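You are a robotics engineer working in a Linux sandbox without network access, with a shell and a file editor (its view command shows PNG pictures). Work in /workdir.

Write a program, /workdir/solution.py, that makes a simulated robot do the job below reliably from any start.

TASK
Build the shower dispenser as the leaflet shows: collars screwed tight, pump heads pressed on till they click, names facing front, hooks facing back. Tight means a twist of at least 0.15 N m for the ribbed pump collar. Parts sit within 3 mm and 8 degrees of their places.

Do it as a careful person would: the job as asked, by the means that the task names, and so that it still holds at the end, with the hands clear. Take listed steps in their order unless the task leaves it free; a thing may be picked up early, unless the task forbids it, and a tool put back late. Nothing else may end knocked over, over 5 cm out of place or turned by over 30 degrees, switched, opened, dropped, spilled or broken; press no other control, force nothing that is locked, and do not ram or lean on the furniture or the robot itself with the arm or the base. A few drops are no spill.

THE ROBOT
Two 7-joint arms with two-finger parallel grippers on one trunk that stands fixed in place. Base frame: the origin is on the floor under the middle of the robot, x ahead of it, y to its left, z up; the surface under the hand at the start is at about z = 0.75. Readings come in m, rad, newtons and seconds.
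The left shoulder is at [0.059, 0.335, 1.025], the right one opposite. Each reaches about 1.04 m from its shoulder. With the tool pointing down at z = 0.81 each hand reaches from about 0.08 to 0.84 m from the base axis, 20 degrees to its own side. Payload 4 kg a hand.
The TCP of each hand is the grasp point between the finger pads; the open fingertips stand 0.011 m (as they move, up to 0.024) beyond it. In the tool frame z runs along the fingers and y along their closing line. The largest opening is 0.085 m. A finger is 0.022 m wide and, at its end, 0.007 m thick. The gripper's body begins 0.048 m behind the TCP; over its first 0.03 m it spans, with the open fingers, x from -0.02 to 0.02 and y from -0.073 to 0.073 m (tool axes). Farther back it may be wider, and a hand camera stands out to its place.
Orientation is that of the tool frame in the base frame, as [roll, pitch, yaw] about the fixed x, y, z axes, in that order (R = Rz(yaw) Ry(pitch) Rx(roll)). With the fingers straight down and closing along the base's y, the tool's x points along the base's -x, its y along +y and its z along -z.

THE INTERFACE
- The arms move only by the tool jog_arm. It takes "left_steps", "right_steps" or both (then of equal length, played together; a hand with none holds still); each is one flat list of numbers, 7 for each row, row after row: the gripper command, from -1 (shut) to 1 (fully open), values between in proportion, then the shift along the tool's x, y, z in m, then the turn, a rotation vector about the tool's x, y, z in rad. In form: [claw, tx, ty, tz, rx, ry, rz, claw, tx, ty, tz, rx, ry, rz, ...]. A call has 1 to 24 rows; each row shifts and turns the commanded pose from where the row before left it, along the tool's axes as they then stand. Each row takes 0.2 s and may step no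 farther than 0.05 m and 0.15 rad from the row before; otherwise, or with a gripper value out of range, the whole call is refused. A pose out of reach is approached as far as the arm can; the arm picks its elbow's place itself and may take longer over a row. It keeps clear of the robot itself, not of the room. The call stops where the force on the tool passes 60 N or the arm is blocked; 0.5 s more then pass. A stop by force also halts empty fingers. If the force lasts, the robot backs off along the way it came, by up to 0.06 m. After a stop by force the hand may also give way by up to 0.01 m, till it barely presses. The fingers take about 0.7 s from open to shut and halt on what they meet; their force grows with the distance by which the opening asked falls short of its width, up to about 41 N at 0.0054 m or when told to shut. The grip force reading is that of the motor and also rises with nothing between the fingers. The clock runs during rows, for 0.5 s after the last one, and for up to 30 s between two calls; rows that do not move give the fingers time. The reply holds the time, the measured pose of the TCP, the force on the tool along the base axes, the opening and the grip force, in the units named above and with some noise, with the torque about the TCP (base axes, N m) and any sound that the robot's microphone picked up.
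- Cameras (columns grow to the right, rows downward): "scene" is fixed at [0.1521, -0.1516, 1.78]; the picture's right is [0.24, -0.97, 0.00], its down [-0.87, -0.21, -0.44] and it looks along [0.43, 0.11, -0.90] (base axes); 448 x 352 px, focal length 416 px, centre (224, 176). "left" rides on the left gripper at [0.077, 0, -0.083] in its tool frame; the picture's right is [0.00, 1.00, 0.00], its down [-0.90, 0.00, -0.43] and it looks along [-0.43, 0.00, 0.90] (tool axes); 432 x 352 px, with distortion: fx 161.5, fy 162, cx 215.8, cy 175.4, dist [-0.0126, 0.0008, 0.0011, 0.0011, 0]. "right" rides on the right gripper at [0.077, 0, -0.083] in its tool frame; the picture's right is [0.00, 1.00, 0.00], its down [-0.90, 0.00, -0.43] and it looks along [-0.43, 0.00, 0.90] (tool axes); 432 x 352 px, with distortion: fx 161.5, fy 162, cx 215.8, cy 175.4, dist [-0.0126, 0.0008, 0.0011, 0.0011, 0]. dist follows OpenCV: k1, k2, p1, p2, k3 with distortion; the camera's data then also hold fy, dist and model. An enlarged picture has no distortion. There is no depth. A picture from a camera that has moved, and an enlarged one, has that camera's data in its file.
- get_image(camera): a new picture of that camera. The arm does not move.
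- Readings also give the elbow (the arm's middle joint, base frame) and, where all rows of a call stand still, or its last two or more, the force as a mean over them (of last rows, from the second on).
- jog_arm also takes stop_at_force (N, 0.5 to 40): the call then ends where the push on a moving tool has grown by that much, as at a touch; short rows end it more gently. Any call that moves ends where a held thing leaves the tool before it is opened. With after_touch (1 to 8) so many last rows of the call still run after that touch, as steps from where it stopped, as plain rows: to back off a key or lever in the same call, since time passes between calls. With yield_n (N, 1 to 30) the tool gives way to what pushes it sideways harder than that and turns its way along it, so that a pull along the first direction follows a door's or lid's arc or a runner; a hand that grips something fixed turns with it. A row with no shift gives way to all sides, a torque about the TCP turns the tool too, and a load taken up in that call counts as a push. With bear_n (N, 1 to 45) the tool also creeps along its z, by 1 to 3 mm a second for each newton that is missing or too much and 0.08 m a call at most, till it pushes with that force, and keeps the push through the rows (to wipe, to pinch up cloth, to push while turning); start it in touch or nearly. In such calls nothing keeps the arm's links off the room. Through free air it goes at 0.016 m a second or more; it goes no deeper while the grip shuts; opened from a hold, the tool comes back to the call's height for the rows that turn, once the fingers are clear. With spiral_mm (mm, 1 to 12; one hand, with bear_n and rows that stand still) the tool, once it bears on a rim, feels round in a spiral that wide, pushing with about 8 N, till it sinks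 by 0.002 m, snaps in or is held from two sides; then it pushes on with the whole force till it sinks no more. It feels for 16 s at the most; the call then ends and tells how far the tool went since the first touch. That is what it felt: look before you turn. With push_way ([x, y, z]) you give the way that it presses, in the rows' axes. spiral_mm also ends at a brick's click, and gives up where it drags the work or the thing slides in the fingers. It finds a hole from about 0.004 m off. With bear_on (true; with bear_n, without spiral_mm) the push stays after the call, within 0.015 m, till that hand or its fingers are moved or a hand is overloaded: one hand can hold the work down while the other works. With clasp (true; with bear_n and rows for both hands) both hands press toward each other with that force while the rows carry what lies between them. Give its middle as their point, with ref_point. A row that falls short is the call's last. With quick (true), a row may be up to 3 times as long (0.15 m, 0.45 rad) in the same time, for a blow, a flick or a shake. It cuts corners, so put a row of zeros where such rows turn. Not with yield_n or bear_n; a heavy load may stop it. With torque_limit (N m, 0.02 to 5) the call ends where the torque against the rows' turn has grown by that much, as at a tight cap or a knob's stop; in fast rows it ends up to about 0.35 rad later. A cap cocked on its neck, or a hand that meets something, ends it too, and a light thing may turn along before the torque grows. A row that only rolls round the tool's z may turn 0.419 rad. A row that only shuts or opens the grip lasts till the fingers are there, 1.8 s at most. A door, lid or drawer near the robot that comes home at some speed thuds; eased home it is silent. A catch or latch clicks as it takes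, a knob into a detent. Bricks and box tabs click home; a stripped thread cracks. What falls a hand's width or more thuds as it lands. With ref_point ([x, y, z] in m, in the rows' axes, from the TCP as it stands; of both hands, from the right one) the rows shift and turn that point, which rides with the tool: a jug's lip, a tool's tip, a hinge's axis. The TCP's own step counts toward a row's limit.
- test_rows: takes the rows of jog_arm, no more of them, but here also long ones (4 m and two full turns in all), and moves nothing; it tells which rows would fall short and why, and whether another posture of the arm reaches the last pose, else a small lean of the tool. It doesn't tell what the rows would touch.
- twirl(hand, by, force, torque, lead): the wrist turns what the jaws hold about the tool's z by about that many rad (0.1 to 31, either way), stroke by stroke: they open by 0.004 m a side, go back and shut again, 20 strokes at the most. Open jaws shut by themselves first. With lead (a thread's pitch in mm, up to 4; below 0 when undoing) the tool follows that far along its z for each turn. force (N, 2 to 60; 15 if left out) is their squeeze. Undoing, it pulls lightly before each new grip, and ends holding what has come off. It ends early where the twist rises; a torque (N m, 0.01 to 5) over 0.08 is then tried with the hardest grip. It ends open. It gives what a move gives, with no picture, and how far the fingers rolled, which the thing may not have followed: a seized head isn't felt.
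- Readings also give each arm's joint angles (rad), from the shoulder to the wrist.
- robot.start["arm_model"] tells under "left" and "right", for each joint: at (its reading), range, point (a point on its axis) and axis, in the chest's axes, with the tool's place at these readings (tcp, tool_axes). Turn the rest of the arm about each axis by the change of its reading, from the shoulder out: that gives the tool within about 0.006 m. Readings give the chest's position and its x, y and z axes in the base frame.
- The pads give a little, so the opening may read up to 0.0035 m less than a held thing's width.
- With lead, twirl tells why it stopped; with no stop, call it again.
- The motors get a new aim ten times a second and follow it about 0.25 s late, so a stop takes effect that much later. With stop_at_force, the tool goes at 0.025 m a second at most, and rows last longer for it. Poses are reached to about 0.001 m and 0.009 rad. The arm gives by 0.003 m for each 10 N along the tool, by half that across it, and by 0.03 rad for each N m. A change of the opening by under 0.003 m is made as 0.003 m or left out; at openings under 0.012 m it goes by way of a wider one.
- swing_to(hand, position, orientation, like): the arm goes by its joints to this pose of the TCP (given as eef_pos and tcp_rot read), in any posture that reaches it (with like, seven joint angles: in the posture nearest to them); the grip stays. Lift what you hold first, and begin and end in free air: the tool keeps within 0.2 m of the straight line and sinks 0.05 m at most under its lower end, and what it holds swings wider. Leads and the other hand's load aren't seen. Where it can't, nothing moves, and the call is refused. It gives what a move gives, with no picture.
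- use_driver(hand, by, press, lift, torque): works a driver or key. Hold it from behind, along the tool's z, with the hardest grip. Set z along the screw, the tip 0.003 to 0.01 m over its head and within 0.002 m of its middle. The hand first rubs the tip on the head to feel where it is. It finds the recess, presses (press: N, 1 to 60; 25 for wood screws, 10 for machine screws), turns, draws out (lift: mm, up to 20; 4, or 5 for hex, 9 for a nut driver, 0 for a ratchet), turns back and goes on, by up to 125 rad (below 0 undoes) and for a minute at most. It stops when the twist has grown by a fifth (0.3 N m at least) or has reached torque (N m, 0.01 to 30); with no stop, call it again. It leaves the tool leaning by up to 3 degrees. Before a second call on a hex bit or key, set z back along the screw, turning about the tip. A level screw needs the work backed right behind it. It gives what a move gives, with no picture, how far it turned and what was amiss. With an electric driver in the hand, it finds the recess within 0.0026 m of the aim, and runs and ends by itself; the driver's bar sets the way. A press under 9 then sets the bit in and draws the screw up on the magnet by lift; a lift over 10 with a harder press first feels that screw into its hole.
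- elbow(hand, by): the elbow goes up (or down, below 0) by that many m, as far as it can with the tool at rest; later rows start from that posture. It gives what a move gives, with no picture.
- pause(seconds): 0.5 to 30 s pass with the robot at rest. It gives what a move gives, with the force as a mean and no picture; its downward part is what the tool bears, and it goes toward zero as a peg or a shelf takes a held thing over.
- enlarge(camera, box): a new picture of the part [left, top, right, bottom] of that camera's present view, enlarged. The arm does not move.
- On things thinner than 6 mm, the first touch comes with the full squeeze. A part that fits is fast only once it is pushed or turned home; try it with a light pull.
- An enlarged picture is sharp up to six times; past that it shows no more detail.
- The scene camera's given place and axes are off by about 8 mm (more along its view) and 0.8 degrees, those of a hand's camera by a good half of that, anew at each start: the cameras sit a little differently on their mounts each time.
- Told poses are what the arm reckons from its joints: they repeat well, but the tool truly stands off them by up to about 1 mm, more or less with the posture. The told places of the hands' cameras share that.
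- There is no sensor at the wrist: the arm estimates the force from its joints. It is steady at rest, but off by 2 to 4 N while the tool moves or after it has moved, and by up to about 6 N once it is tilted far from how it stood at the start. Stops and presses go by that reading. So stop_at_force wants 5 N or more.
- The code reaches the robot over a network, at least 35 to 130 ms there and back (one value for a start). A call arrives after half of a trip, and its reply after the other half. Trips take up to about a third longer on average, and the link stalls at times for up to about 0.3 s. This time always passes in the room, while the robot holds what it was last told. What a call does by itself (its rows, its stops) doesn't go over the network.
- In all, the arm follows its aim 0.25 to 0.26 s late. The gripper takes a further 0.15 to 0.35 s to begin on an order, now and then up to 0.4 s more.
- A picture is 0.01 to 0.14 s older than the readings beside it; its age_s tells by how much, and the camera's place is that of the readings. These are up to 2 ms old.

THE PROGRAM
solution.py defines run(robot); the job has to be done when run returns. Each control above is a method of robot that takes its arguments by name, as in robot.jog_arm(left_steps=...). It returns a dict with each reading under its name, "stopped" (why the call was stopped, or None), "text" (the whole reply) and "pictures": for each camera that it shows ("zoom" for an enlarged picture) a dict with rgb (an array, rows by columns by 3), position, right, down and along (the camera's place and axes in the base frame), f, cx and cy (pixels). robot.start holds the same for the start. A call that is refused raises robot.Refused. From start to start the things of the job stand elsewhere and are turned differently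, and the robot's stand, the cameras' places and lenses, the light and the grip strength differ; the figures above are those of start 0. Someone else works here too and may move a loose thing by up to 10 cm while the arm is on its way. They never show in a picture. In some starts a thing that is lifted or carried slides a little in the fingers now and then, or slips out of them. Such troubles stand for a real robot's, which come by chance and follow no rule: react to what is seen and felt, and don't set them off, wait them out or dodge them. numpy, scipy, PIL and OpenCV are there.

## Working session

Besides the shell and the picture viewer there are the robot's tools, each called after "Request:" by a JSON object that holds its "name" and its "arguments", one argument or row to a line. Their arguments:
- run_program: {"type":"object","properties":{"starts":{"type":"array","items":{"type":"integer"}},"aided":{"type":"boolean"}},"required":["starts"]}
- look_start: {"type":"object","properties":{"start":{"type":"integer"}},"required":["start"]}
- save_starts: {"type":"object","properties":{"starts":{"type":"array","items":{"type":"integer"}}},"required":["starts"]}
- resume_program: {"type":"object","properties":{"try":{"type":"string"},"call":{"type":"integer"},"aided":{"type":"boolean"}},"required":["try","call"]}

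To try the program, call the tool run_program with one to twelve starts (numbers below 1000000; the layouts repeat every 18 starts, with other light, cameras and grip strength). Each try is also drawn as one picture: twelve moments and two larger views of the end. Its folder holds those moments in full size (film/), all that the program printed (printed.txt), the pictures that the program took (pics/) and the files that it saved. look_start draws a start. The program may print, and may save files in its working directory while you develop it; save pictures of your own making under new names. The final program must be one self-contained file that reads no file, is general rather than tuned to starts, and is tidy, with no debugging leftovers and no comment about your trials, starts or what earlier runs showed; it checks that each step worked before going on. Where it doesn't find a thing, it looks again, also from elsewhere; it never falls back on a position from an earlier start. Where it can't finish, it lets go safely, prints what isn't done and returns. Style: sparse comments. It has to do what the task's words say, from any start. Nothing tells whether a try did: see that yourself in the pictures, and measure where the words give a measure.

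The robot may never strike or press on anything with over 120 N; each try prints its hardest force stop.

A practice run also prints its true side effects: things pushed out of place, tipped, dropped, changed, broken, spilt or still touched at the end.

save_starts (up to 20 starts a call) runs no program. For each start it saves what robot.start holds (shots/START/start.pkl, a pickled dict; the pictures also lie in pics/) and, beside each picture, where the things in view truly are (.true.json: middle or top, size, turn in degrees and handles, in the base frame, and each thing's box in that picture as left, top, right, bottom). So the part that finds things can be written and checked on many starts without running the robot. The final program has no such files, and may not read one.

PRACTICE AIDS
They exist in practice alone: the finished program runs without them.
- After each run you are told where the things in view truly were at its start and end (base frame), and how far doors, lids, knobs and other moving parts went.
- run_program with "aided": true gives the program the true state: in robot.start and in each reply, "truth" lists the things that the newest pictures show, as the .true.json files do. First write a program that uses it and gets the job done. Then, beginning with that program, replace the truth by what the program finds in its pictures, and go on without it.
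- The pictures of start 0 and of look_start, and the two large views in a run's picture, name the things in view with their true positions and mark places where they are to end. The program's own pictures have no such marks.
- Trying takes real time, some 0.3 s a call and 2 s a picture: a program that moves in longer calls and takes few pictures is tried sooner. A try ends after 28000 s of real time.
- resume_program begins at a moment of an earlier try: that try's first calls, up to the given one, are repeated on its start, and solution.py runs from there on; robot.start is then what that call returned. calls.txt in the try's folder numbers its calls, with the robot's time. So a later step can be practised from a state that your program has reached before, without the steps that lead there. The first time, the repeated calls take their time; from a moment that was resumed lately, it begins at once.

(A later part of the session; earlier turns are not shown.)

```bash
cd /workdir && ls && ls src dev tmp | head -120 && wc -l src/* src_020/*
```

```text
__pycache__
dev
log.txt
pics
runs
shots
solution.py
src
src_016
src_017
src_019
src_020
start0
tmp
dev:
base.py
base2.py
basefit.py
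bench.py
build.py
dims.py
first.sh
inhand.py
lib.py
log.sh
mock.py
mont.py
ortho.py
plan_test.py
recover.py
rect.py
show.py
sub.py
t1.py
tail.py
x1.py
x2.py

src:
a_geometry.py
b_parts.py
c_vision.py
d_hand.py
e_job.py

tmp:
a.png
b.png
b1.txt
b2.txt
c.py
calls.py
col.py
dbg.py
dip.py
e.py
e1.py
e2.py
e3.py
hd.py
hk.py
l.png
m1.txt
m2.txt
mockd.py
o1
o2
p11.py
r.png
s.py
s0.png
s1.py
s2.py
s3.py
s4.py
s5.py
scenes0.png
scenes1.png
t.py
x.py
x_seal.py
   170 src/a_geometry.py
   151 src/b_parts.py
   360 src/c_vision.py
   191 src/d_hand.py
   738 src/e_job.py
   161 src_020/a_geometry.py
   139 src_020/b_parts.py
   352 src_020/c_vision.py
   191 src_020/d_hand.py
   676 src_020/e_job.py
  3129 total
```

```bash
cd /workdir && cat src/a_geometry.py src/b_parts.py
```

```text
"""Builds the shower dispenser. Things are found by fitting their edges to hand-camera pictures."""
import functools
import itertools

import cv2
import numpy as np
from scipy.ndimage import uniform_filter
from scipy.optimize import least_squares
from scipy.spatial.distance import cdist
from scipy.spatial.transform import Rotation

MM = 0.001
DEG = np.pi / 180
X, Y, Z = np.eye(3)
DOWN = np.diag([-1.0, 1.0, -1.0])


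class Trouble(Exception):
    """The job can't go on."""


class Lost(Trouble):
    """A step went amiss; the part may be looked for and taken again."""


class Slipped(Lost):
    """The held part has left the fingers."""


def turn(vector):
    return cv2.Rodrigues(np.asarray(vector, float))[0]


def turn_vector(matrix):
    return Rotation.from_matrix(matrix).as_rotvec()


def frame(place=(0, 0, 0), axes=np.eye(3)):
    pose = np.eye(4)
    pose[:3, :3], pose[:3, 3] = axes, place
    return pose


def shifted(pose, by):
    return frame(pose[:3, 3] + by, pose[:3, :3])


def inverse(pose):
    return frame(-pose[:3, :3].T @ pose[:3, 3], pose[:3, :3].T)


def apply(pose, points):
    return np.asarray(points, float) @ pose[:3, :3].T + pose[:3, 3]


def unit(v):
    return v / np.maximum(np.linalg.norm(v, axis=-1, keepdims=True), 1e-12)


def wrap(angle, period=2 * np.pi):
    return (angle + period / 2) % period - period / 2


def angle_between(a, b):
    return np.arccos(np.clip(unit(a) @ unit(b), -1, 1))


def swing(a, b):
    """The shortest turn that takes direction a to direction b."""
    return turn(unit(np.cross(a, b)) * angle_between(a, b))


def heading(axes):
    return np.arctan2(axes[1, 0], axes[0, 0])


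def downward(place, yaw=0.0):
    return frame(place, turn(Z * yaw) @ DOWN)


class Shape:
    """Convex solids and the edges they show, given in mm.

    boxes: (x0, x1, y0, y1, z0, z1); cones: (r0, z0, r1, z1); rings: (r, z); frames: (x0, x1, y0, y1, z);
    lines: pairs of points; fillers: boxes that hide things but show no edges of their own.
    """

    def __init__(self, boxes=(), cones=(), rings=(), frames=(), lines=(), fillers=(), spacing=2.0):
        self.spacing = spacing
        self.cones = np.reshape(cones, (-1, 4)) * MM
        lines = list(lines)
        for x0, x1, y0, y1, z0, z1 in boxes:
            frames = [*frames, (x0, x1, y0, y1, z0), (x0, x1, y0, y1, z1)]
            lines += [((x, y, z0), (x, y, z1)) for x in (x0, x1) for y in (y0, y1)]
        for x0, x1, y0, y1, z in frames:
            lines += [((x, y0, z), (x, y1, z)) for x in (x0, x1)] + [((x0, y, z), (x1, y, z)) for y in (y0, y1)]
        edges = [self.along(np.multiply(a, MM), np.multiply(b, MM)) for a, b in lines]
        for r, z in rings:
            a = np.linspace(0, 2 * np.pi, 4 * max(3, round(1.6 * r / spacing)), endpoint=False)
            edges.append(np.c_[r * MM * np.cos(a), r * MM * np.sin(a), z * MM + 0 * a, -np.sin(a), np.cos(a), 0 * a])
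        self.edges = np.vstack(edges) if edges else np.zeros((0, 6))

        self.solids = []
        for box in np.reshape([*boxes, *fillers], (-1, 6)) * MM:
            self.solids.append((np.vstack([-np.eye(3), np.eye(3)]), np.r_[-box[::2], box[1::2]]))
        a = np.linspace(0, 2 * np.pi, 16, endpoint=False)
        for r0, z0, r1, z1 in self.cones:
            sides = unit(np.c_[np.cos(a), np.sin(a), 0 * a + (r0 - r1) / (z1 - z0)])
            reach = 0.98 * r0 * np.hypot(*sides[0, :2]) + sides[:, 2] * z0
            self.solids.append((np.vstack([sides, -Z, Z]), np.r_[reach, -z0, z1]))

        self.cloud = np.vstack([self.edges[:, :3]] + [self.outline(d)[:, :3] for d in (X, Y)])
        if len(self.cloud):
            self.middle = (self.cloud.min(0) + self.cloud.max(0)) / 2
            self.radius = np.linalg.norm(self.cloud - self.middle, axis=1).max()

    def along(self, a, b):
        length = np.linalg.norm(b - a)
        n = max(1, round(length / (self.spacing * MM)))
        return np.c_[a + np.outer((np.arange(n) + 0.5) / n, b - a), np.tile((b - a) / length, (n, 1))]

    def outline(self, eye):
        edges = [np.zeros((0, 6))]
        distance, bearing = np.hypot(*eye[:2]) + 1e-9, np.arctan2(eye[1], eye[0])
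        for r0, z0, r1, z1 in self.cones:
            cosine = (r0 + (r1 - r0) * (eye[2] - z0) / (z1 - z0)) / distance
            if abs(cosine) < 1:
                for a in bearing + np.arccos(cosine) * np.array([-1, 1]):
                    out = np.array([np.cos(a), np.sin(a), 0])
                    edges.append(self.along(r0 * out + z0 * Z, r1 * out + z1 * Z))
        return np.vstack(edges)

    def hides(self, points, eye, margin=-0.15 * MM):
        hidden = np.zeros(len(points), bool)
        for normals, offsets in self.solids:
            room = offsets + margin - points @ normals.T
            rate = (eye - points) @ normals.T
            at = room / np.where(abs(rate) < 1e-12, 1e-12, rate)
            enter = np.where(rate <= -1e-12, at, 0).max(1).clip(0)
            hidden |= enter < np.where(rate > -1e-12, at, 1).min(1).clip(None, 1)
        return hidden

    def gap(self, points):
        """About how far each point is outside the shape."""
        return np.min([(points @ normals.T - offsets).max(1) for normals, offsets in self.solids], axis=0)

    def seen_from(self, eye):
        edges = np.vstack([self.edges, self.outline(eye)])
        return edges[~self.hides(edges[:, :3], eye)]


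def finger_reach(opening):
    return np.interp(opening / MM, [0, 15, 30, 50, 70, 85], [24, 24.5, 23.6, 21, 16.1, 11]) * MM


def gripper_boxes(opening):
    inner, tip = opening / MM / 2, finger_reach(opening) / MM
    half = [(-11, 11, inner, inner + 7, tip - 38, tip), (-8, 8, inner + 7, inner + 14, tip - 38, tip - 7),
            (-14, 14, inner + 2, inner + 24, tip - 52, tip - 36),
            (-20, 20, inner + 4, max(inner + 31, 58), -80, tip - 48)]
    mirrored = [(x0, x1, -y1, -y0, z0, z1) for x0, x1, y0, y1, z0, z1 in half]
    return half + mirrored + [(-20, 20, -40, 40, -98, -48)]


@functools.lru_cache(maxsize=32)
def gripper(opening, sweep=0):
    """The hand with its camera and wrist, and the room that they sweep on a way in of so many mm."""
    behind = [(-56, -20, -20, 20, -120, -83), (38, 101, -17, 17, -128, -81), (35, 78, -50, 50, -172, -138),
              (-38, 38, -38, 38, -320, -96)]
    return Shape(boxes=np.subtract(gripper_boxes(opening) + behind, (0, 0, 0, 0, sweep, 0)), spacing=8)


# The base has its origin in the middle of its top, with x to the back; every part has its origin at its foot.
PITCH = 68
BASE = Shape(
    fillers=[(-30, 30, -128, 128, -34, 0), (-54, -30, -102, 102, -34, -14)],
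    frames=[(-30, 30, -128, 128, 0)]
    + [(-23.8, 23.8, y - 23.8, y + 23.8, 0) for y in (-PITCH, 0, PITCH)]
    + [(-49.6, -44.4, y - 20.6, y + 20.6, -14) for y in (-PITCH, 0, PITCH)]
    + [(13.5, 18.5, y - 7.5, y + 7.5, 0) for y in (-113, 113)],
    lines=[((-54, -102, -14), (-54, 102, -14))] + [((-54, y, -14), (-32, y, -14)) for y in (-102, 102)],
    spacing=4)
PLATE = Shape(boxes=[(-1.7, 1.7, -19.9, 19.9, 0.5, 35.7)])
BOTTLE = Shape(
    fillers=[(-22.2, 22.2, -22.2, 22.2, 2, 61), (-18, 18, -18, 18, 61, 67)],
    cones=[(12.2, 73, 12.2, 85)], rings=[(11.4, 85.9), (8.8, 85.9)],
    lines=[((x, y, 3), (x, y, 60)) for x in (-22.4, 22.4) for y in (-22.4, 22.4)]
    + [line for s in (-22.9, 22.9) for z in (1.5, 64)
       for line in (((s, -20, z), (s, 20, z)), ((-20, s, z), (20, s, z)))],
    spacing=2.5)
SEAL = Shape(cones=[(8, 0, 8, 7.2), (11.85, 7.2, 11.85, 10)],
             rings=[(11.85, 10), (6.15, 10), (11.85, 7.2), (7.2, 0), (6, 0)], spacing=1.2)
PUMP = Shape(
    cones=[(2.6, 0, 2.6, 39), (2.6, 39, 5.7, 45), (5.7, 45, 5.7, 72), (12, 72, 12, 74), (7, 74, 7, 90),
           (3.5, 90, 3.5, 104)],
    rings=[(2.3, 0), (12, 72), (12, 74), (6.8, 90), (2.7, 104.2)], spacing=1.5)
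COLLAR = Shape(cones=[(16.1, 0, 16.1, 17.5)], rings=[(16.3, 0), (13.2, 0), (16, 17.5), (7.55, 17.5)], spacing=1.5)
HEAD = Shape(cones=[(10.3, 0, 10.3, 10.5), (10.3, 10.5, 12.4, 15), (12.4, 15, 12.4, 19)],
             boxes=[(-37.2, -12, -4.05, 4.05, 11.7, 17.6)], rings=[(10.3, 0), (4.9, 0), (12.4, 19), (12.4, 15)],
             spacing=1.5)
HOOK = Shape(
    fillers=[(-2, 2, -7, 7, 0, 108), (-2, 26, -7, 7, 105, 108), (23, 26, -7, 7, 84, 108)],
    frames=[(-2, 26, -7, 7, 108), (-2, 2, -7, 7, 0), (23, 26, -7, 7, 84)],
    lines=[line for y in (-7, 7) for line in (
        ((-2, y, 0), (-2, y, 108)), ((2, y, 0), (2, y, 105)), ((2, y, 105), (23, y, 105)),
        ((23, y, 84), (23, y, 105)), ((26, y, 84), (26, y, 108)))])

PADS = Shape(lines=[((11, y, -13.2), (11, y, 12)) for y in (-5.8, 5.8)] + [((11, -5, -13.2), (11, 5, -13.2))], spacing=1)
SHEET = Shape(fillers=[(0, 8, -218, 218, 0, 305)], lines=[((0, -218, z), (0, 218, z)) for z in range(0, 306, 30)],
              spacing=10)
SHEET_IN_BASE = frame([0.186, 0, -0.044], turn(Y * 24 * DEG))

COLOURS = {"orange": (5, 45, 0.5), "green": (85, 165, 0.3), "blue": (190, 245, 0.35)}  # hues, least saturation
BASE_HEIGHT = 34 * MM
MAT_THICKNESS = 10 * MM


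QUARTER, HALF, WHOLE = np.pi / 2, np.pi, 2 * np.pi


class Rest:
    """A way for a part to stand or lie: its origin's height over the mat, its attitude, the holder it stands in."""

    def __init__(self, height, axes=np.eye(3), period=WHOLE, play=0.15, holder=None):
        self.height, self.axes, self.period, self.play = height * MM, axes, period, play * DEG
        self.hidden = holder[2] * MM if holder else -0.05
        self.holder = holder and Shape(boxes=[(-holder[0], holder[0], -holder[1], holder[1], 0, holder[2])])

    def beside_mat(self):
        return Rest((self.height - MAT_THICKNESS) / MM, self.axes, self.period, self.play / DEG)


class Grasp:
    """The tool's pose on a part: fingertips at x and z (mm), slanted from the part's axis and twisted about it."""

    def __init__(self, width, x, z, twist, slant=0, flip=0, centre=0):
        self.width, self.slant = width * MM, slant
        tips = frame([centre * MM, 0, 0], turn(Z * twist * DEG)) @ frame([x * MM, 0, z * MM], turn(Y * slant * DEG))
        self.pose = tips @ downward(finger_reach(self.width) * Z, flip * DEG)


def slanted(width, twists, *places, centre=0):
    return [Grasp(width, x, z, twist, slant, flip, centre)
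            for slant, x, z in places for twist in twists for flip in (0, 180)]


class Kind:
    """In mm: seat is the place in the base, entry how far the part goes in, inside how near its seat it is past
    every rim, hidden how much is then out of sight."""

    def __init__(self, name, shape, period, seat, entry, inside, hidden, grasps, stored=None, standing=None, lying=(),
                 upturned=None):
        self.name, self.shape, self.period, self.grasps = name, shape, period, grasps
        self.seat, self.entry, self.inside, self.hidden = np.multiply(seat, MM), entry * MM, inside * MM, hidden * MM
        self.stored, self.standing, self.lying, self.upturned = stored, standing, list(lying), upturned
        self.top = shape.cloud[:, 2].max()

    def rests(self, anyhow):
        """The way that the part is laid out, or every way that it may have come to rest."""
        if not anyhow:
            return [self.stored or self.standing]
        loose = [rest for rest in (self.standing, *self.lying, self.upturned) if rest]
        return [rest for rest in (self.stored, *loose, *(rest.beside_mat() for rest in loose)) if rest]


ROUND, SQUARE = range(0, 360, 15), (0, 90, 180, 270)
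PLATES = Kind("name plate", PLATE, WHOLE, (-47, 0, -28), 14, 7, 15,
              [Grasp(40, 0, 21, twist) for twist in (0, 180)] + slanted(40, (0, 180), (40, 6.5, 22), (90, -2, 20)),
              stored=Rest(2, period=HALF, play=1, holder=(7, 25, 17)),
              lying=[Rest(1.7, turn(Y * side * QUARTER), HALF) for side in (1, -1)])
BOTTLES = Kind("bottle", BOTTLE, QUARTER, (0, 0, -26), 26, 13, 27,
               [Grasp(46, 0, 40, twist) for twist in SQUARE] + slanted(46, SQUARE, (40, -8.8, 25.5), (90, -16.5, 34)),
               standing=Rest(0, period=QUARTER, play=1), lying=[Rest(23, turn(Y * QUARTER), play=2)])
SEALS = Kind("neck seal", SEAL, 0, (0, 0, 53), 7, 5.2, 7,
             [Grasp(23.5, 0, 3.3, twist) for twist in ROUND] + slanted(23.5, ROUND[::2], (40, -4, 8.5))
             + slanted(23.5, (180,), (80, -7.5, 10)) + slanted(16, ROUND[::2], (135, -6.8, -2)),
             stored=Rest(10, period=0, holder=(7, 7, 10)), standing=Rest(0, period=0),
             lying=[Rest(7.3, turn(Y * 68 * DEG), play=2), Rest(10, turn(Y * 80 * DEG), play=5)],
             upturned=Rest(10, turn(X * HALF), 0))
PUMPS = Kind("pump", PUMP, 0, (0, 0, -9), 72, 40, 71,
             [Grasp(14, 0, 74.9, twist) for twist in ROUND] + slanted(14, (180,), (40, -2.5, 84), (90, -7, 87)),
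             stored=Rest(2, period=0, play=0.5, holder=(7, 7, 73)), lying=[Rest(2.6, turn(Y * 82.7 * DEG), play=0.5)])
COLLARS = Kind("collar", COLLAR, 0, (0, 0, 50), 45, 14, -1,
               [Grasp(31.2, 0, 3, twist) for twist in ROUND] + slanted(31.2, (180,), (90, -8, 8.8))
               + slanted(31.2, ROUND[::2], (40, -5, 8.5), (140, -5, 9)),
               standing=Rest(0, period=0), lying=[Rest(16.2, turn(Y * QUARTER))],
               upturned=Rest(17.5, turn(X * HALF), 0))
HEADS = Kind("pump head", HEAD, WHOLE, (0, 0, 86), 11, 8.8, -1,
             [Grasp(24.7, 0, 4, side + twist) for side in (0, 180) for twist in (-30, -15, 0, 15, 30)]
             + slanted(24.7, (-30, 0, 30, 150, 180, 210), (40, -3, 9)) + slanted(20.6, (-79, 79), (135, -5.5, 2.2))
             + slanted(49.6, (-79, 79), (40, -1.3, 10), (80, -6.6, 15), centre=-12.6),
             standing=Rest(0), lying=[Rest(10.2, swing(unit([0.19, side, 0.2]), Z), play=2) for side in (0.96, -0.96)],
             upturned=Rest(19, turn(X * HALF), play=1))
HOOKS = Kind("hook", HOOK, WHOLE, (16, 0, -26), 26, 13, 27,
             [Grasp(28, 0, 94, 270, 10, flip, centre=12) for flip in (0, 180)]
             + slanted(28, (90, 270), (40, 3.5, 94), (90, -4.5, 94), centre=12),
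             stored=Rest(1, turn(Y * 3 * DEG), play=1.5, holder=(7, 12, 22)),
             lying=[Rest(7, turn(X * side * QUARTER)) for side in (1, -1)])
# The part that each one goes on, and the height on that part above which it is in sight.
GOES_ON = {SEALS: (BOTTLES, 72 * MM), PUMPS: (SEALS, 7 * MM), COLLARS: (PUMPS, 71 * MM), HEADS: (PUMPS, 78 * MM)}


class Part:
    def __init__(self, kind, pose, rest, quality, colour=None):
        self.kind, self.pose, self.rest, self.quality, self.colour = kind, pose, rest, quality, colour
        self.column = self.in_base = None

    def __str__(self):
        return f"{self.colour} {self.kind.name}" if self.colour else self.kind.name

    @property
    def seated(self):
        return self.in_base is not None

    @property
    def middle(self):
        return apply(self.pose, self.kind.shape.middle)

    @property
    def cloud(self):
        return apply(self.pose, self.kind.shape.cloud)
```

```bash
cd /workdir && cat src/c_vision.py
```

```text
class View:
    """An undistorted picture. mount is the camera's error (shift, turn), shared with its hand."""

    def __init__(self, picture, mount, tool, opening):
        self.rgb = picture["rgb"]
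        self.smooth = cv2.GaussianBlur(self.rgb.astype(np.float32), (0, 0), 0.9)
        self.f, self.centre = picture["f"], np.array([picture["cx"], picture["cy"]]) - 0.5
        u, _, v = np.linalg.svd(np.c_[picture["right"], picture["down"], picture["along"]])
        self.told = frame(picture["position"], u @ v)
        self.mount, self.tool = mount, tool
        self.fingers = Shape(fillers=gripper_boxes(opening))
        gx, gy = (cv2.Sobel(self.smooth, cv2.CV_32F, *d) / 8 for d in ((1, 0), (0, 1)))
        doubled = np.dstack([(gx * gx - gy * gy).mean(2), 2 * (gx * gy).mean(2)])
        power = np.linalg.norm(doubled, axis=2, keepdims=True)
        self.faint = max(1.5, 2.5 * np.sqrt(np.percentile(power, 40)))
        self.directions = doubled / (power + self.faint ** 2)
        self.fields = {}
        self.busy = cv2.blur(np.linalg.norm(self.directions, axis=2), (9, 9))
        greys = self.smooth[np.ptp(self.smooth, axis=2) < 0.25 * self.smooth.max(2)]
        cast = unit(np.median(greys, axis=0) + 1) * 3 ** 0.5 if len(greys) > 2000 else 1
        self.hue, self.saturation, self.value = cv2.split(
            cv2.cvtColor(np.float32(self.smooth / cast / 255), cv2.COLOR_RGB2HSV))
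        self.tinted = {colour: self.tint(colour, COLOURS[colour][2]) for colour in COLOURS}

    def tint(self, colour, saturation):
        low, high, _ = COLOURS[colour]
        return np.float32((self.hue > low) & (self.hue < high) & (self.saturation > saturation) & (self.value > 0.08))

    def filled(self, colour, point):
        """Where the colour shows, with holes up to a bottle neck's width near the point filled in."""
        size = int(0.022 / self.pixel_size(point)) | 1
        return cv2.morphologyEx(self.tinted[colour], cv2.MORPH_CLOSE, np.ones((size, size)))

    def edge_field(self, reach):
        """For eight ways that an edge may run: how clearly one passes within so many pixels."""
        if reach not in self.fields:
            angles = np.arange(8) * np.pi / 4
            field = np.float32([self.directions @ (np.cos(a), np.sin(a)) for a in angles]).clip(0) ** 2
            disc = cv2.getStructuringElement(cv2.MORPH_ELLIPSE, (2 * reach + 1,) * 2)
            field = np.array([cv2.dilate(layer, disc) for layer in field])
            field -= 0.6 * np.array([cv2.blur(layer, (4 * reach + 7,) * 2) for layer in field])
            field[:, [0, -1]] = field[:, :, [0, -1]] = np.nan
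            self.fields[reach] = field
        return self.fields[reach]

    @property
    def camera(self):
        return self.told @ frame(self.mount[:3], turn(self.mount[3:]))

    def project(self, points):
        local = apply(inverse(self.camera), points)
        return local[..., :2] / np.maximum(local[..., 2:], 1e-3) * self.f + self.centre

    def on_level(self, pixels, height):
        camera = self.camera
        rays = np.c_[(np.reshape(pixels, (-1, 2)) - self.centre) / self.f, np.ones(np.size(pixels) // 2)]
        rays = rays @ camera[:3, :3].T
        return camera[:3, 3] + rays * ((height - camera[2, 3]) / np.minimum(rays[:, 2], -1e-3))[:, None]

    def shows(self, points, margin=0.3 * MM):
        pixels = self.project(points)
        inside = ((pixels > 2) & (pixels < np.array(self.rgb.shape[1::-1]) - 3)).all(-1)
        to_tool = inverse(self.tool)
        return inside & ~self.fingers.hides(apply(to_tool, points), apply(to_tool, self.camera[:3, 3]), margin)

    def pixel_size(self, point):
        return max(apply(inverse(self.camera), point)[2], 0.02) / self.f

    def read(self, image, points):
        return sample(image, self.project(points)[None])[0]

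    def edges_of(self, shape, pose, floor=-np.inf, others=(), anywhere=False):
        """The shape's edge points in sight (in its own frame) and the picture's normals there."""
        eye = self.camera[:3, 3]
        edges = shape.seen_from(apply(inverse(pose), eye))
        points = apply(pose, edges[:, :3])
        keep = points[:, 2] > floor
        if not anywhere:
            keep &= self.shows(points)
        for other, at in others:
            keep &= ~other.hides(apply(inverse(at), points), apply(inverse(at), eye), -0.5 * MM)
        tangents = self.project(points + MM * edges[:, 3:] @ pose[:3, :3].T) - self.project(points)
        keep &= np.linalg.norm(tangents, axis=1) > 0.15 * MM / self.pixel_size(pose[:3, 3])
        return edges[keep, :3], unit(tangents[keep, ::-1] * [1, -1])

    def nearest_edges(self, pixels, normals, reach):
        """How far along each normal the likeliest edge lies, and how clear it is (0 to 1)."""
        steps = np.arange(-np.ceil(reach) - 1, np.ceil(reach) + 1.1, 0.5)
        line = pixels[:, None] + steps[:, None] * normals[:, None]
        aside = 1.5 * (normals[:, ::-1] * [1, -1])[:, None]
        left, middle, right = (sample(self.smooth, line + k * aside) for k in (-1, 0, 1))
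        mean = (left + middle + right) / 3
        across = np.sqrt(((mean[:, 2:] - mean[:, :-2]) ** 2).mean(2))
        lengthwise = np.sqrt(((right - left)[:, 1:-1] ** 2).mean(2)) / 3
        a, b, c = across[:, :-2], across[:, 1:-1], across[:, 2:]
        clear = b ** 2 / (b ** 2 + self.faint ** 2 + (2.5 * lengthwise[:, 1:-1]) ** 2) * ((b >= a) & (b > c))
        steps = steps[2:-2]
        best = np.argmax(clear * b ** 0.3 * np.exp(-(steps / reach) ** 2), axis=1)
        a, b, c, clear = (v[np.arange(len(best)), best] for v in (a, b, c, clear))
        return steps[best] + 0.25 * np.clip((a - c) / np.minimum(a - 2 * b + c, -1e-6), -2, 2), clear


def sample(image, pixels):
    pixels = np.clip(pixels, -10, 2000).astype(np.float32)
    return cv2.remap(image, pixels[..., 0], pixels[..., 1], cv2.INTER_LINEAR, borderMode=cv2.BORDER_REPLICATE)


def both_ways(normals):
    """Weights for the edges that run mainly one way and for those across them: one long line is no match."""
    return (normals @ np.linalg.eigh(normals.T @ normals)[1]) ** 2


def balanced(total, count):
    count = count + 1e-9
    return np.prod((total.clip(0) / count) ** (0.2 + 0.6 * count / count.sum(-1, keepdims=True)), axis=-1)


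def support(shape, pose, views, floor=-np.inf, others=()):
    """The share of the shape's edges that the pictures bear out; less if little of it is in sight."""
    total, count, possible = np.zeros(2), np.zeros(2), 0
    for view in views:
        points, normals = view.edges_of(shape, pose, floor, others)
        possible = max(possible, len(view.edges_of(shape, pose, floor, anywhere=True)[0]))
        if len(points):
            slack = max(0.9, 0.4 * MM / view.pixel_size(pose[:3, 3]))
            offsets, clear = view.nearest_edges(view.project(apply(pose, points)), normals, 1.5 * slack)
            weights = both_ways(normals)
            total += (clear * np.exp(-0.5 * (offsets / slack) ** 2)) @ weights
            count += weights.sum(0)
    return float(balanced(total, count) * min(1, count.sum() / (0.45 * possible + 1)))


def fit(shape, pose, views, spread, axes=np.eye(3), reach=2.5 * MM, floor=-np.inf, others=(), mount_spread=None,
        pivot=None):
    """Moves the pose onto the pictures' edges. spread: how far it may be off along and about the given axes.

    With mount_spread the camera's mount is corrected as well.
    """
    pivot = apply(pose, shape.middle) if pivot is None else pivot
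    spread = np.r_[spread, [] if mount_spread is None else mount_spread] + 1e-7
    start, state, first_mount = pose, np.zeros(len(spread)), views[0].mount.copy()
    for window in np.r_[np.geomspace(reach, 0.6 * MM, 7), 0.5 * MM, 0.5 * MM]:
        rows, errors = [np.diag(1 / spread)], [-state / spread]
        for view in views:
            points, normals = view.edges_of(shape, pose, floor, others)
            if len(points) < 5:
                continue
            points, camera, size = apply(pose, points), view.camera, view.pixel_size(pivot)
            span = max(1.5, window / size)
            offsets, clear = view.nearest_edges(view.project(points), normals, span)
            local = apply(inverse(camera), points)
            slope = np.c_[normals, -(normals * local[:, :2]).sum(1) / local[:, 2]] * view.f / local[:, 2:]
            world = slope @ camera[:3, :3].T
            columns = [world @ axes, np.cross(points - pivot - axes @ state[:3], world) @ axes]
            if mount_spread is not None:
                columns += [-slope, -np.cross(local, slope)]
            weight = np.sqrt(clear / (1 + (2.5 * offsets / span) ** 2)) / max(0.7, 0.6 * span)
            rows.append(np.hstack(columns) * weight[:, None])
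            errors.append(offsets * weight)
        state += np.linalg.lstsq(np.vstack(rows) * spread, np.concatenate(errors), rcond=None)[0] * spread
        pose = frame(pivot + axes @ state[:3], turn(axes @ state[3:6])) @ shifted(start, -pivot)
        if mount_spread is not None:
            views[0].mount[:] = first_mount + state[6:]
    return pose


def match(shape, poses, shifts, views, slack, floor=-np.inf, others=(), points_used=70):
    """Rough scores for every pose moved by every shift, from how the pictures' edges run."""
    total, count = np.zeros((2, len(poses), len(shifts), 2))
    for view in views:
        centre = apply(poses[0], shape.middle)
        if not view.shows(centre + shifts, -3 * MM).any():
            continue
        field = view.edge_field(int(np.clip(round(slack / view.pixel_size(centre) - 0.3), 0, 6)))
        to_camera = inverse(view.camera)
        moves = (shifts @ to_camera[:3, :3].T).astype(np.float32)
        for i, pose in enumerate(poses):
            points, normals = view.edges_of(shape, pose, floor, others, anywhere=True)
            if len(points) < 5:
                continue
            chosen = np.linspace(0, len(points) - 1, min(points_used, len(points))).astype(int)
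            ways = np.round(np.arctan2(normals[chosen, 1], normals[chosen, 0]) * 8 / np.pi).astype(int) % 8
            local = apply(to_camera @ pose, points[chosen]).astype(np.float32) + moves[:, None]
            columns, rows = (np.clip(local[..., k] / local[..., 2] * view.f + (view.centre[k] + 0.5), 0,
                                     field.shape[2 - k] - 1).astype(np.int32) for k in (0, 1))
            seen, weights = field[ways, rows, columns], both_ways(normals[chosen]) / len(chosen)
            total[i] += np.nan_to_num(seen) @ weights
            count[i] += np.isfinite(seen) @ weights
    return balanced(total, count) * (1 - 0.6 * np.exp(-count.sum(2)))


def colour_share(shape, pose, colour, views, floor=-np.inf, others=()):
    """The share of the shape that shows the colour, where no other bottle is in line with it."""
    points = apply(pose, shape.middle + 0.7 * (shape.cloud - shape.middle))
    points, seen = points[points[:, 2] > floor + 2 * MM], []
    for view in views:
        eye, keep = view.camera[:3, 3], view.shows(points)
        for other, at in others:
            if other is BOTTLE:
                keep &= ~other.hides(apply(inverse(at), 2 * points - eye), apply(inverse(at), eye), 2 * MM)
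        seen += list(view.read(view.tinted[colour], points)[keep])
    return np.mean(seen) if len(seen) > 0.2 * len(points) else 0.0


def candidates(shape, rest, level, views, low, high, colour=None, grid=2.5 * MM, yaws=None, tile=0.09):
    """(score, pose) of the best match in each patch where the shape's middle may lie between low and high."""
    if yaws is None:
        spread = np.linalg.norm(((shape.cloud - shape.middle) @ rest.axes.T)[:, :2], axis=1).max()
        yaws = np.linspace(0, rest.period, max(1, round(rest.period * spread / (1.7 * grid))), endpoint=False)
    in_sight = shape.cloud[(shape.cloud @ rest.axes.T)[:, 2] + rest.height > rest.hidden]
    middle = (in_sight.min(0) + in_sight.max(0)) / 2
    height = level + rest.height + (rest.axes @ middle)[2]
    steps = np.arange(-tile / 2, tile / 2, grid)
    all_shifts = np.array([(a, b, 0) for a in steps for b in steps])
    found = []
    for x, y in itertools.product(*(np.arange(a, b, tile) + tile / 2 for a, b in zip(low, high))):
        places = all_shifts + (x, y, height)
        likely, sighted = np.zeros(len(places)), np.zeros(len(places))
        for view in views:
            size = max(3, int(2 * shape.radius / view.pixel_size(places[0])))
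            hint = view.filled(colour, places[0]) if colour else cv2.dilate(view.busy, np.ones((size // 2 + 1,) * 2))
            sighted += view.shows(places)
            likely += view.shows(places) * view.read(hint, places)
        shifts = all_shifts[(likely > (0.45 if colour else 0.3) * sighted) & (places[:, :2] <= high).all(1)]
        if not len(shifts):
            continue
        turns = [turn(Z * yaw) @ rest.axes for yaw in yaws]
        poses = [frame((x, y, height) - axes @ middle, axes) for axes in turns]
        scores = match(shape, poses, shifts, views, grid / 2, level + rest.hidden)
        for _ in range(3):
            i, k = np.unravel_index(scores.argmax(), scores.shape)
            if scores[i, k] > 0.08:
                found.append((scores[i, k], shifted(poses[i], shifts[k])))
            scores[:, np.linalg.norm(shifts - shifts[k], axis=1) < 4 * grid] = 0
    return sorted(found, key=lambda c: -c[0])


def refined(kind, rest, level, pose, views, colour=None, reach=3 * MM, others=()):
    """The part fitted near the pose, as it rests."""
    floor = level + rest.hidden
    spread = [4 * MM, 4 * MM, 0.3 * MM + 0.03 * rest.play, rest.play, rest.play, 0.15 if rest.period else 0]
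    others = [(shape, at) for shape, at in others if shape.gap(apply(inverse(at), pose[None, :3, 3])) < 0.15]
    pose = fit(kind.shape, pose, views, spread, reach=reach, floor=floor, others=others)
    quality = support(kind.shape, pose, views, floor, others)
    cloud = apply(pose, kind.shape.cloud)
    cloud = cloud[cloud[:, 2] > floor + 3 * MM]
    if any((shape.gap(apply(inverse(at), cloud)) < MM).mean() > 0.1 for shape, at in others):
        quality = 0
    if len(views) > 1 and sum(view.shows(apply(pose, kind.shape.middle[None]))[0] for view in views) < 2:
        quality *= 0.75
    if colour:
        quality *= min(1, colour_share(kind.shape, pose, colour, views, floor, others) / 0.7)
    return Part(kind, pose, rest, quality, colour)


def askew(kind, level, pose, views, colour, others):
    """The part fitted near the pose, leaning on something or propped up by it."""
    pose = fit(kind.shape, pose, views, [6 * MM] * 3 + [0.15] * 3, reach=6 * MM)
    rest = Rest((pose[2, 3] - level) / MM, pose[:3, :3], play=3)
    part = refined(kind, rest, level, pose, views, colour, 3 * MM, others)
    part.quality -= 0.03 if -MAT_THICKNESS - 3 * MM < part.cloud[:, 2].min() - level < 0.08 else 1
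    return part


def coloured_bodies(colour, level, views, low, high, step=6 * MM):
    """The middles of bottle-sized spaces that show the colour from every side."""
    spans = [np.arange(a, b, step) for a, b in zip((*low, level - 0.01), (*high, level + 0.13))]
    grid = np.stack(np.meshgrid(*spans, indexing="ij"), -1)
    points, (hits, seen) = grid.reshape(-1, 3), np.zeros((2, grid[..., 0].size))
    for view in views:
        shown = view.shows(points)
        mask = view.filled(colour, view.on_level(view.centre, level + 0.06)[0])
        seen += shown
        hits += shown * sample(mask, view.project(grid).reshape(len(grid), -1, 2)).ravel()
    full = uniform_filter(np.float32((hits > 0.7 * seen) & (seen > 1)).reshape(grid.shape[:3]), 9, mode="constant")
    middles, full = [], full.ravel()
    while full.max() > 0.4 and len(middles) < 2:
        near = np.linalg.norm(points - points[full.argmax()], axis=1) < 0.07
        middles.append(points[near & (full > 0.85 * full.max())].mean(0))
        full[near] = 0
    return middles


def askew_bottles(colour, level, views, low, high, others):
    """Bottles in any attitude and at any height."""
    attitudes = [turn(Z * bearing) @ turn(Y * tilt) @ turn(Z * (roll - bearing))
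                 for tilt in np.arange(0, 106, 15) * DEG for roll in np.arange(0, 90, 18) * DEG
                 for bearing in np.linspace(0, WHOLE, max(1, round(22 * np.sin(tilt))), endpoint=False)]
    across, upward = np.arange(-10, 11, 4) * MM, np.arange(-21, 15, 7) * MM
    shifts, parts = np.array(list(itertools.product(across, across, upward))), []
    for middle in coloured_bodies(colour, level, views, low, high):
        near = sorted(views, key=lambda v: -v.shows(middle + 2 * shifts).mean() / v.pixel_size(middle))[:4]
        poses = [frame(middle - axes @ BOTTLE.middle, axes) for axes in attitudes]
        scores = match(BOTTLE, poses, shifts, near, 2.5 * MM)
        for i in np.argsort(-scores.max(1))[:16]:
            parts.append(askew(BOTTLES, level, shifted(poses[i], shifts[scores[i].argmax()]), views, colour, others))
    return parts


def spot(kind, level, views, low, high, colour=None, others=(), anyhow=False, tries=20):
    """Possible parts of a kind in the pictures, the best first and no two in one place."""
    grid, parts = 3.5 * MM if kind is BOTTLES else 2.5 * MM, []
    rests = kind.rests(anyhow or kind is BOTTLES)
    for rest in rests:
        guesses = candidates(kind.shape, rest, level, views, low, high, colour, grid)[:tries // min(3, len(rests))]
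        parts += [refined(kind, rest, level, pose, views, colour, 1.3 * grid, others) for _, pose in guesses]
    if kind is BOTTLES and not any(part.quality > 0.57 for part in parts):
        parts += askew_bottles(colour, level, views, low, high, others)
    elif anyhow:
        likely = sorted((p for p in parts if not p.rest.holder), key=lambda p: -p.quality)[:10]
        parts += [askew(kind, level, p.pose, views, colour, others) for p in likely]
    distinct = []
    for part in sorted(parts, key=lambda p: -p.quality):
        if all(np.linalg.norm(part.middle - other.middle) > kind.shape.radius for other in distinct):
            distinct.append(part)
    return distinct


def held_pose(kind, hold, view):
    """The held part's pose in the tool frame, and its quality. It may have slid, swung or rolled between the pads."""
    shape, axes = kind.shape, view.tool[:3, :3]
    pivot = apply(view.tool, 16 * MM * Z)

    def guesses(axis, angles, shifts, count=3):
        poses = [frame(pivot, turn(axis * a * DEG)) @ shifted(start, -pivot) for a in angles]
        scores = match(shape, poses, shifts, [view], 0.4 * MM, points_used=150)
        best = np.unravel_index(np.argsort(-scores, None)[:count], scores.shape)
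        return [shifted(poses[i], shifts[k]) for i, k in zip(*best)]

    def best_of(poses, aside=0.3 * MM, along=MM, swinging=0.002):
        spread = [aside, MM, along, 0.1 * shape.radius, swinging, 0.004]
        poses = [fit(shape, pose, [view], spread, axes, 1.2 * MM, pivot=pivot) for pose in poses]
        return max(((support(shape, pose, [view]), pose) for pose in poses), key=lambda entry: entry[0])

    start, steps = view.tool @ hold, np.arange(-2, 2.1, 0.5)
    rolls = steps if kind in (PUMPS, HOOKS) else [0]
    quality, pose = best_of([start] + guesses(axes[:, 0], rolls, np.outer(steps, MM * axes[:, 1])), along=0.3 * MM)
    down = np.outer(np.arange(-3, 14), -MM * Z)
    twists = range(-20, 21) if kind is HEADS else [0]
    for other, margin in ((best_of(guesses(axes[:, 2], twists, down)), 0.08),
                          (best_of(guesses(axes[:, 1], range(-16, 17), down), swinging=0.02), 0.15)):
        if other[0] > max(0.42, quality + margin):
            quality, pose = other
    if quality < 0.5:
        anywhere = np.vstack([down + axes[:, 0] * x * MM for x in range(-7, 8)])
        other = best_of(guesses(axes[:, 1], range(-24, 25), anywhere, 12), MM, MM, 0.02)
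        if other[0] > max(0.42, quality + 0.08):
            quality, pose = other
    return inverse(view.tool) @ pose, quality


def lettering(pose, view):
    """The face of a name plate that is in view (-1 or 1 along its x), and the height of the white letters on it."""
    side = np.sign(apply(inverse(pose), view.camera[:3, 3])[0])
    spots = np.array(list(itertools.product([2 * side], np.arange(-14, 14, 0.4), np.arange(4, 32, 0.4)))) * MM
    saturation, white = (view.read(image, apply(pose, spots)) for image in (view.saturation, view.smooth.min(2)))
    letters = (saturation < 0.55 * np.median(saturation)) | (white > 1.4 * np.median(white) + 10)
    return side, np.median(spots[letters, 2]) if letters.mean() > 0.04 else None
```

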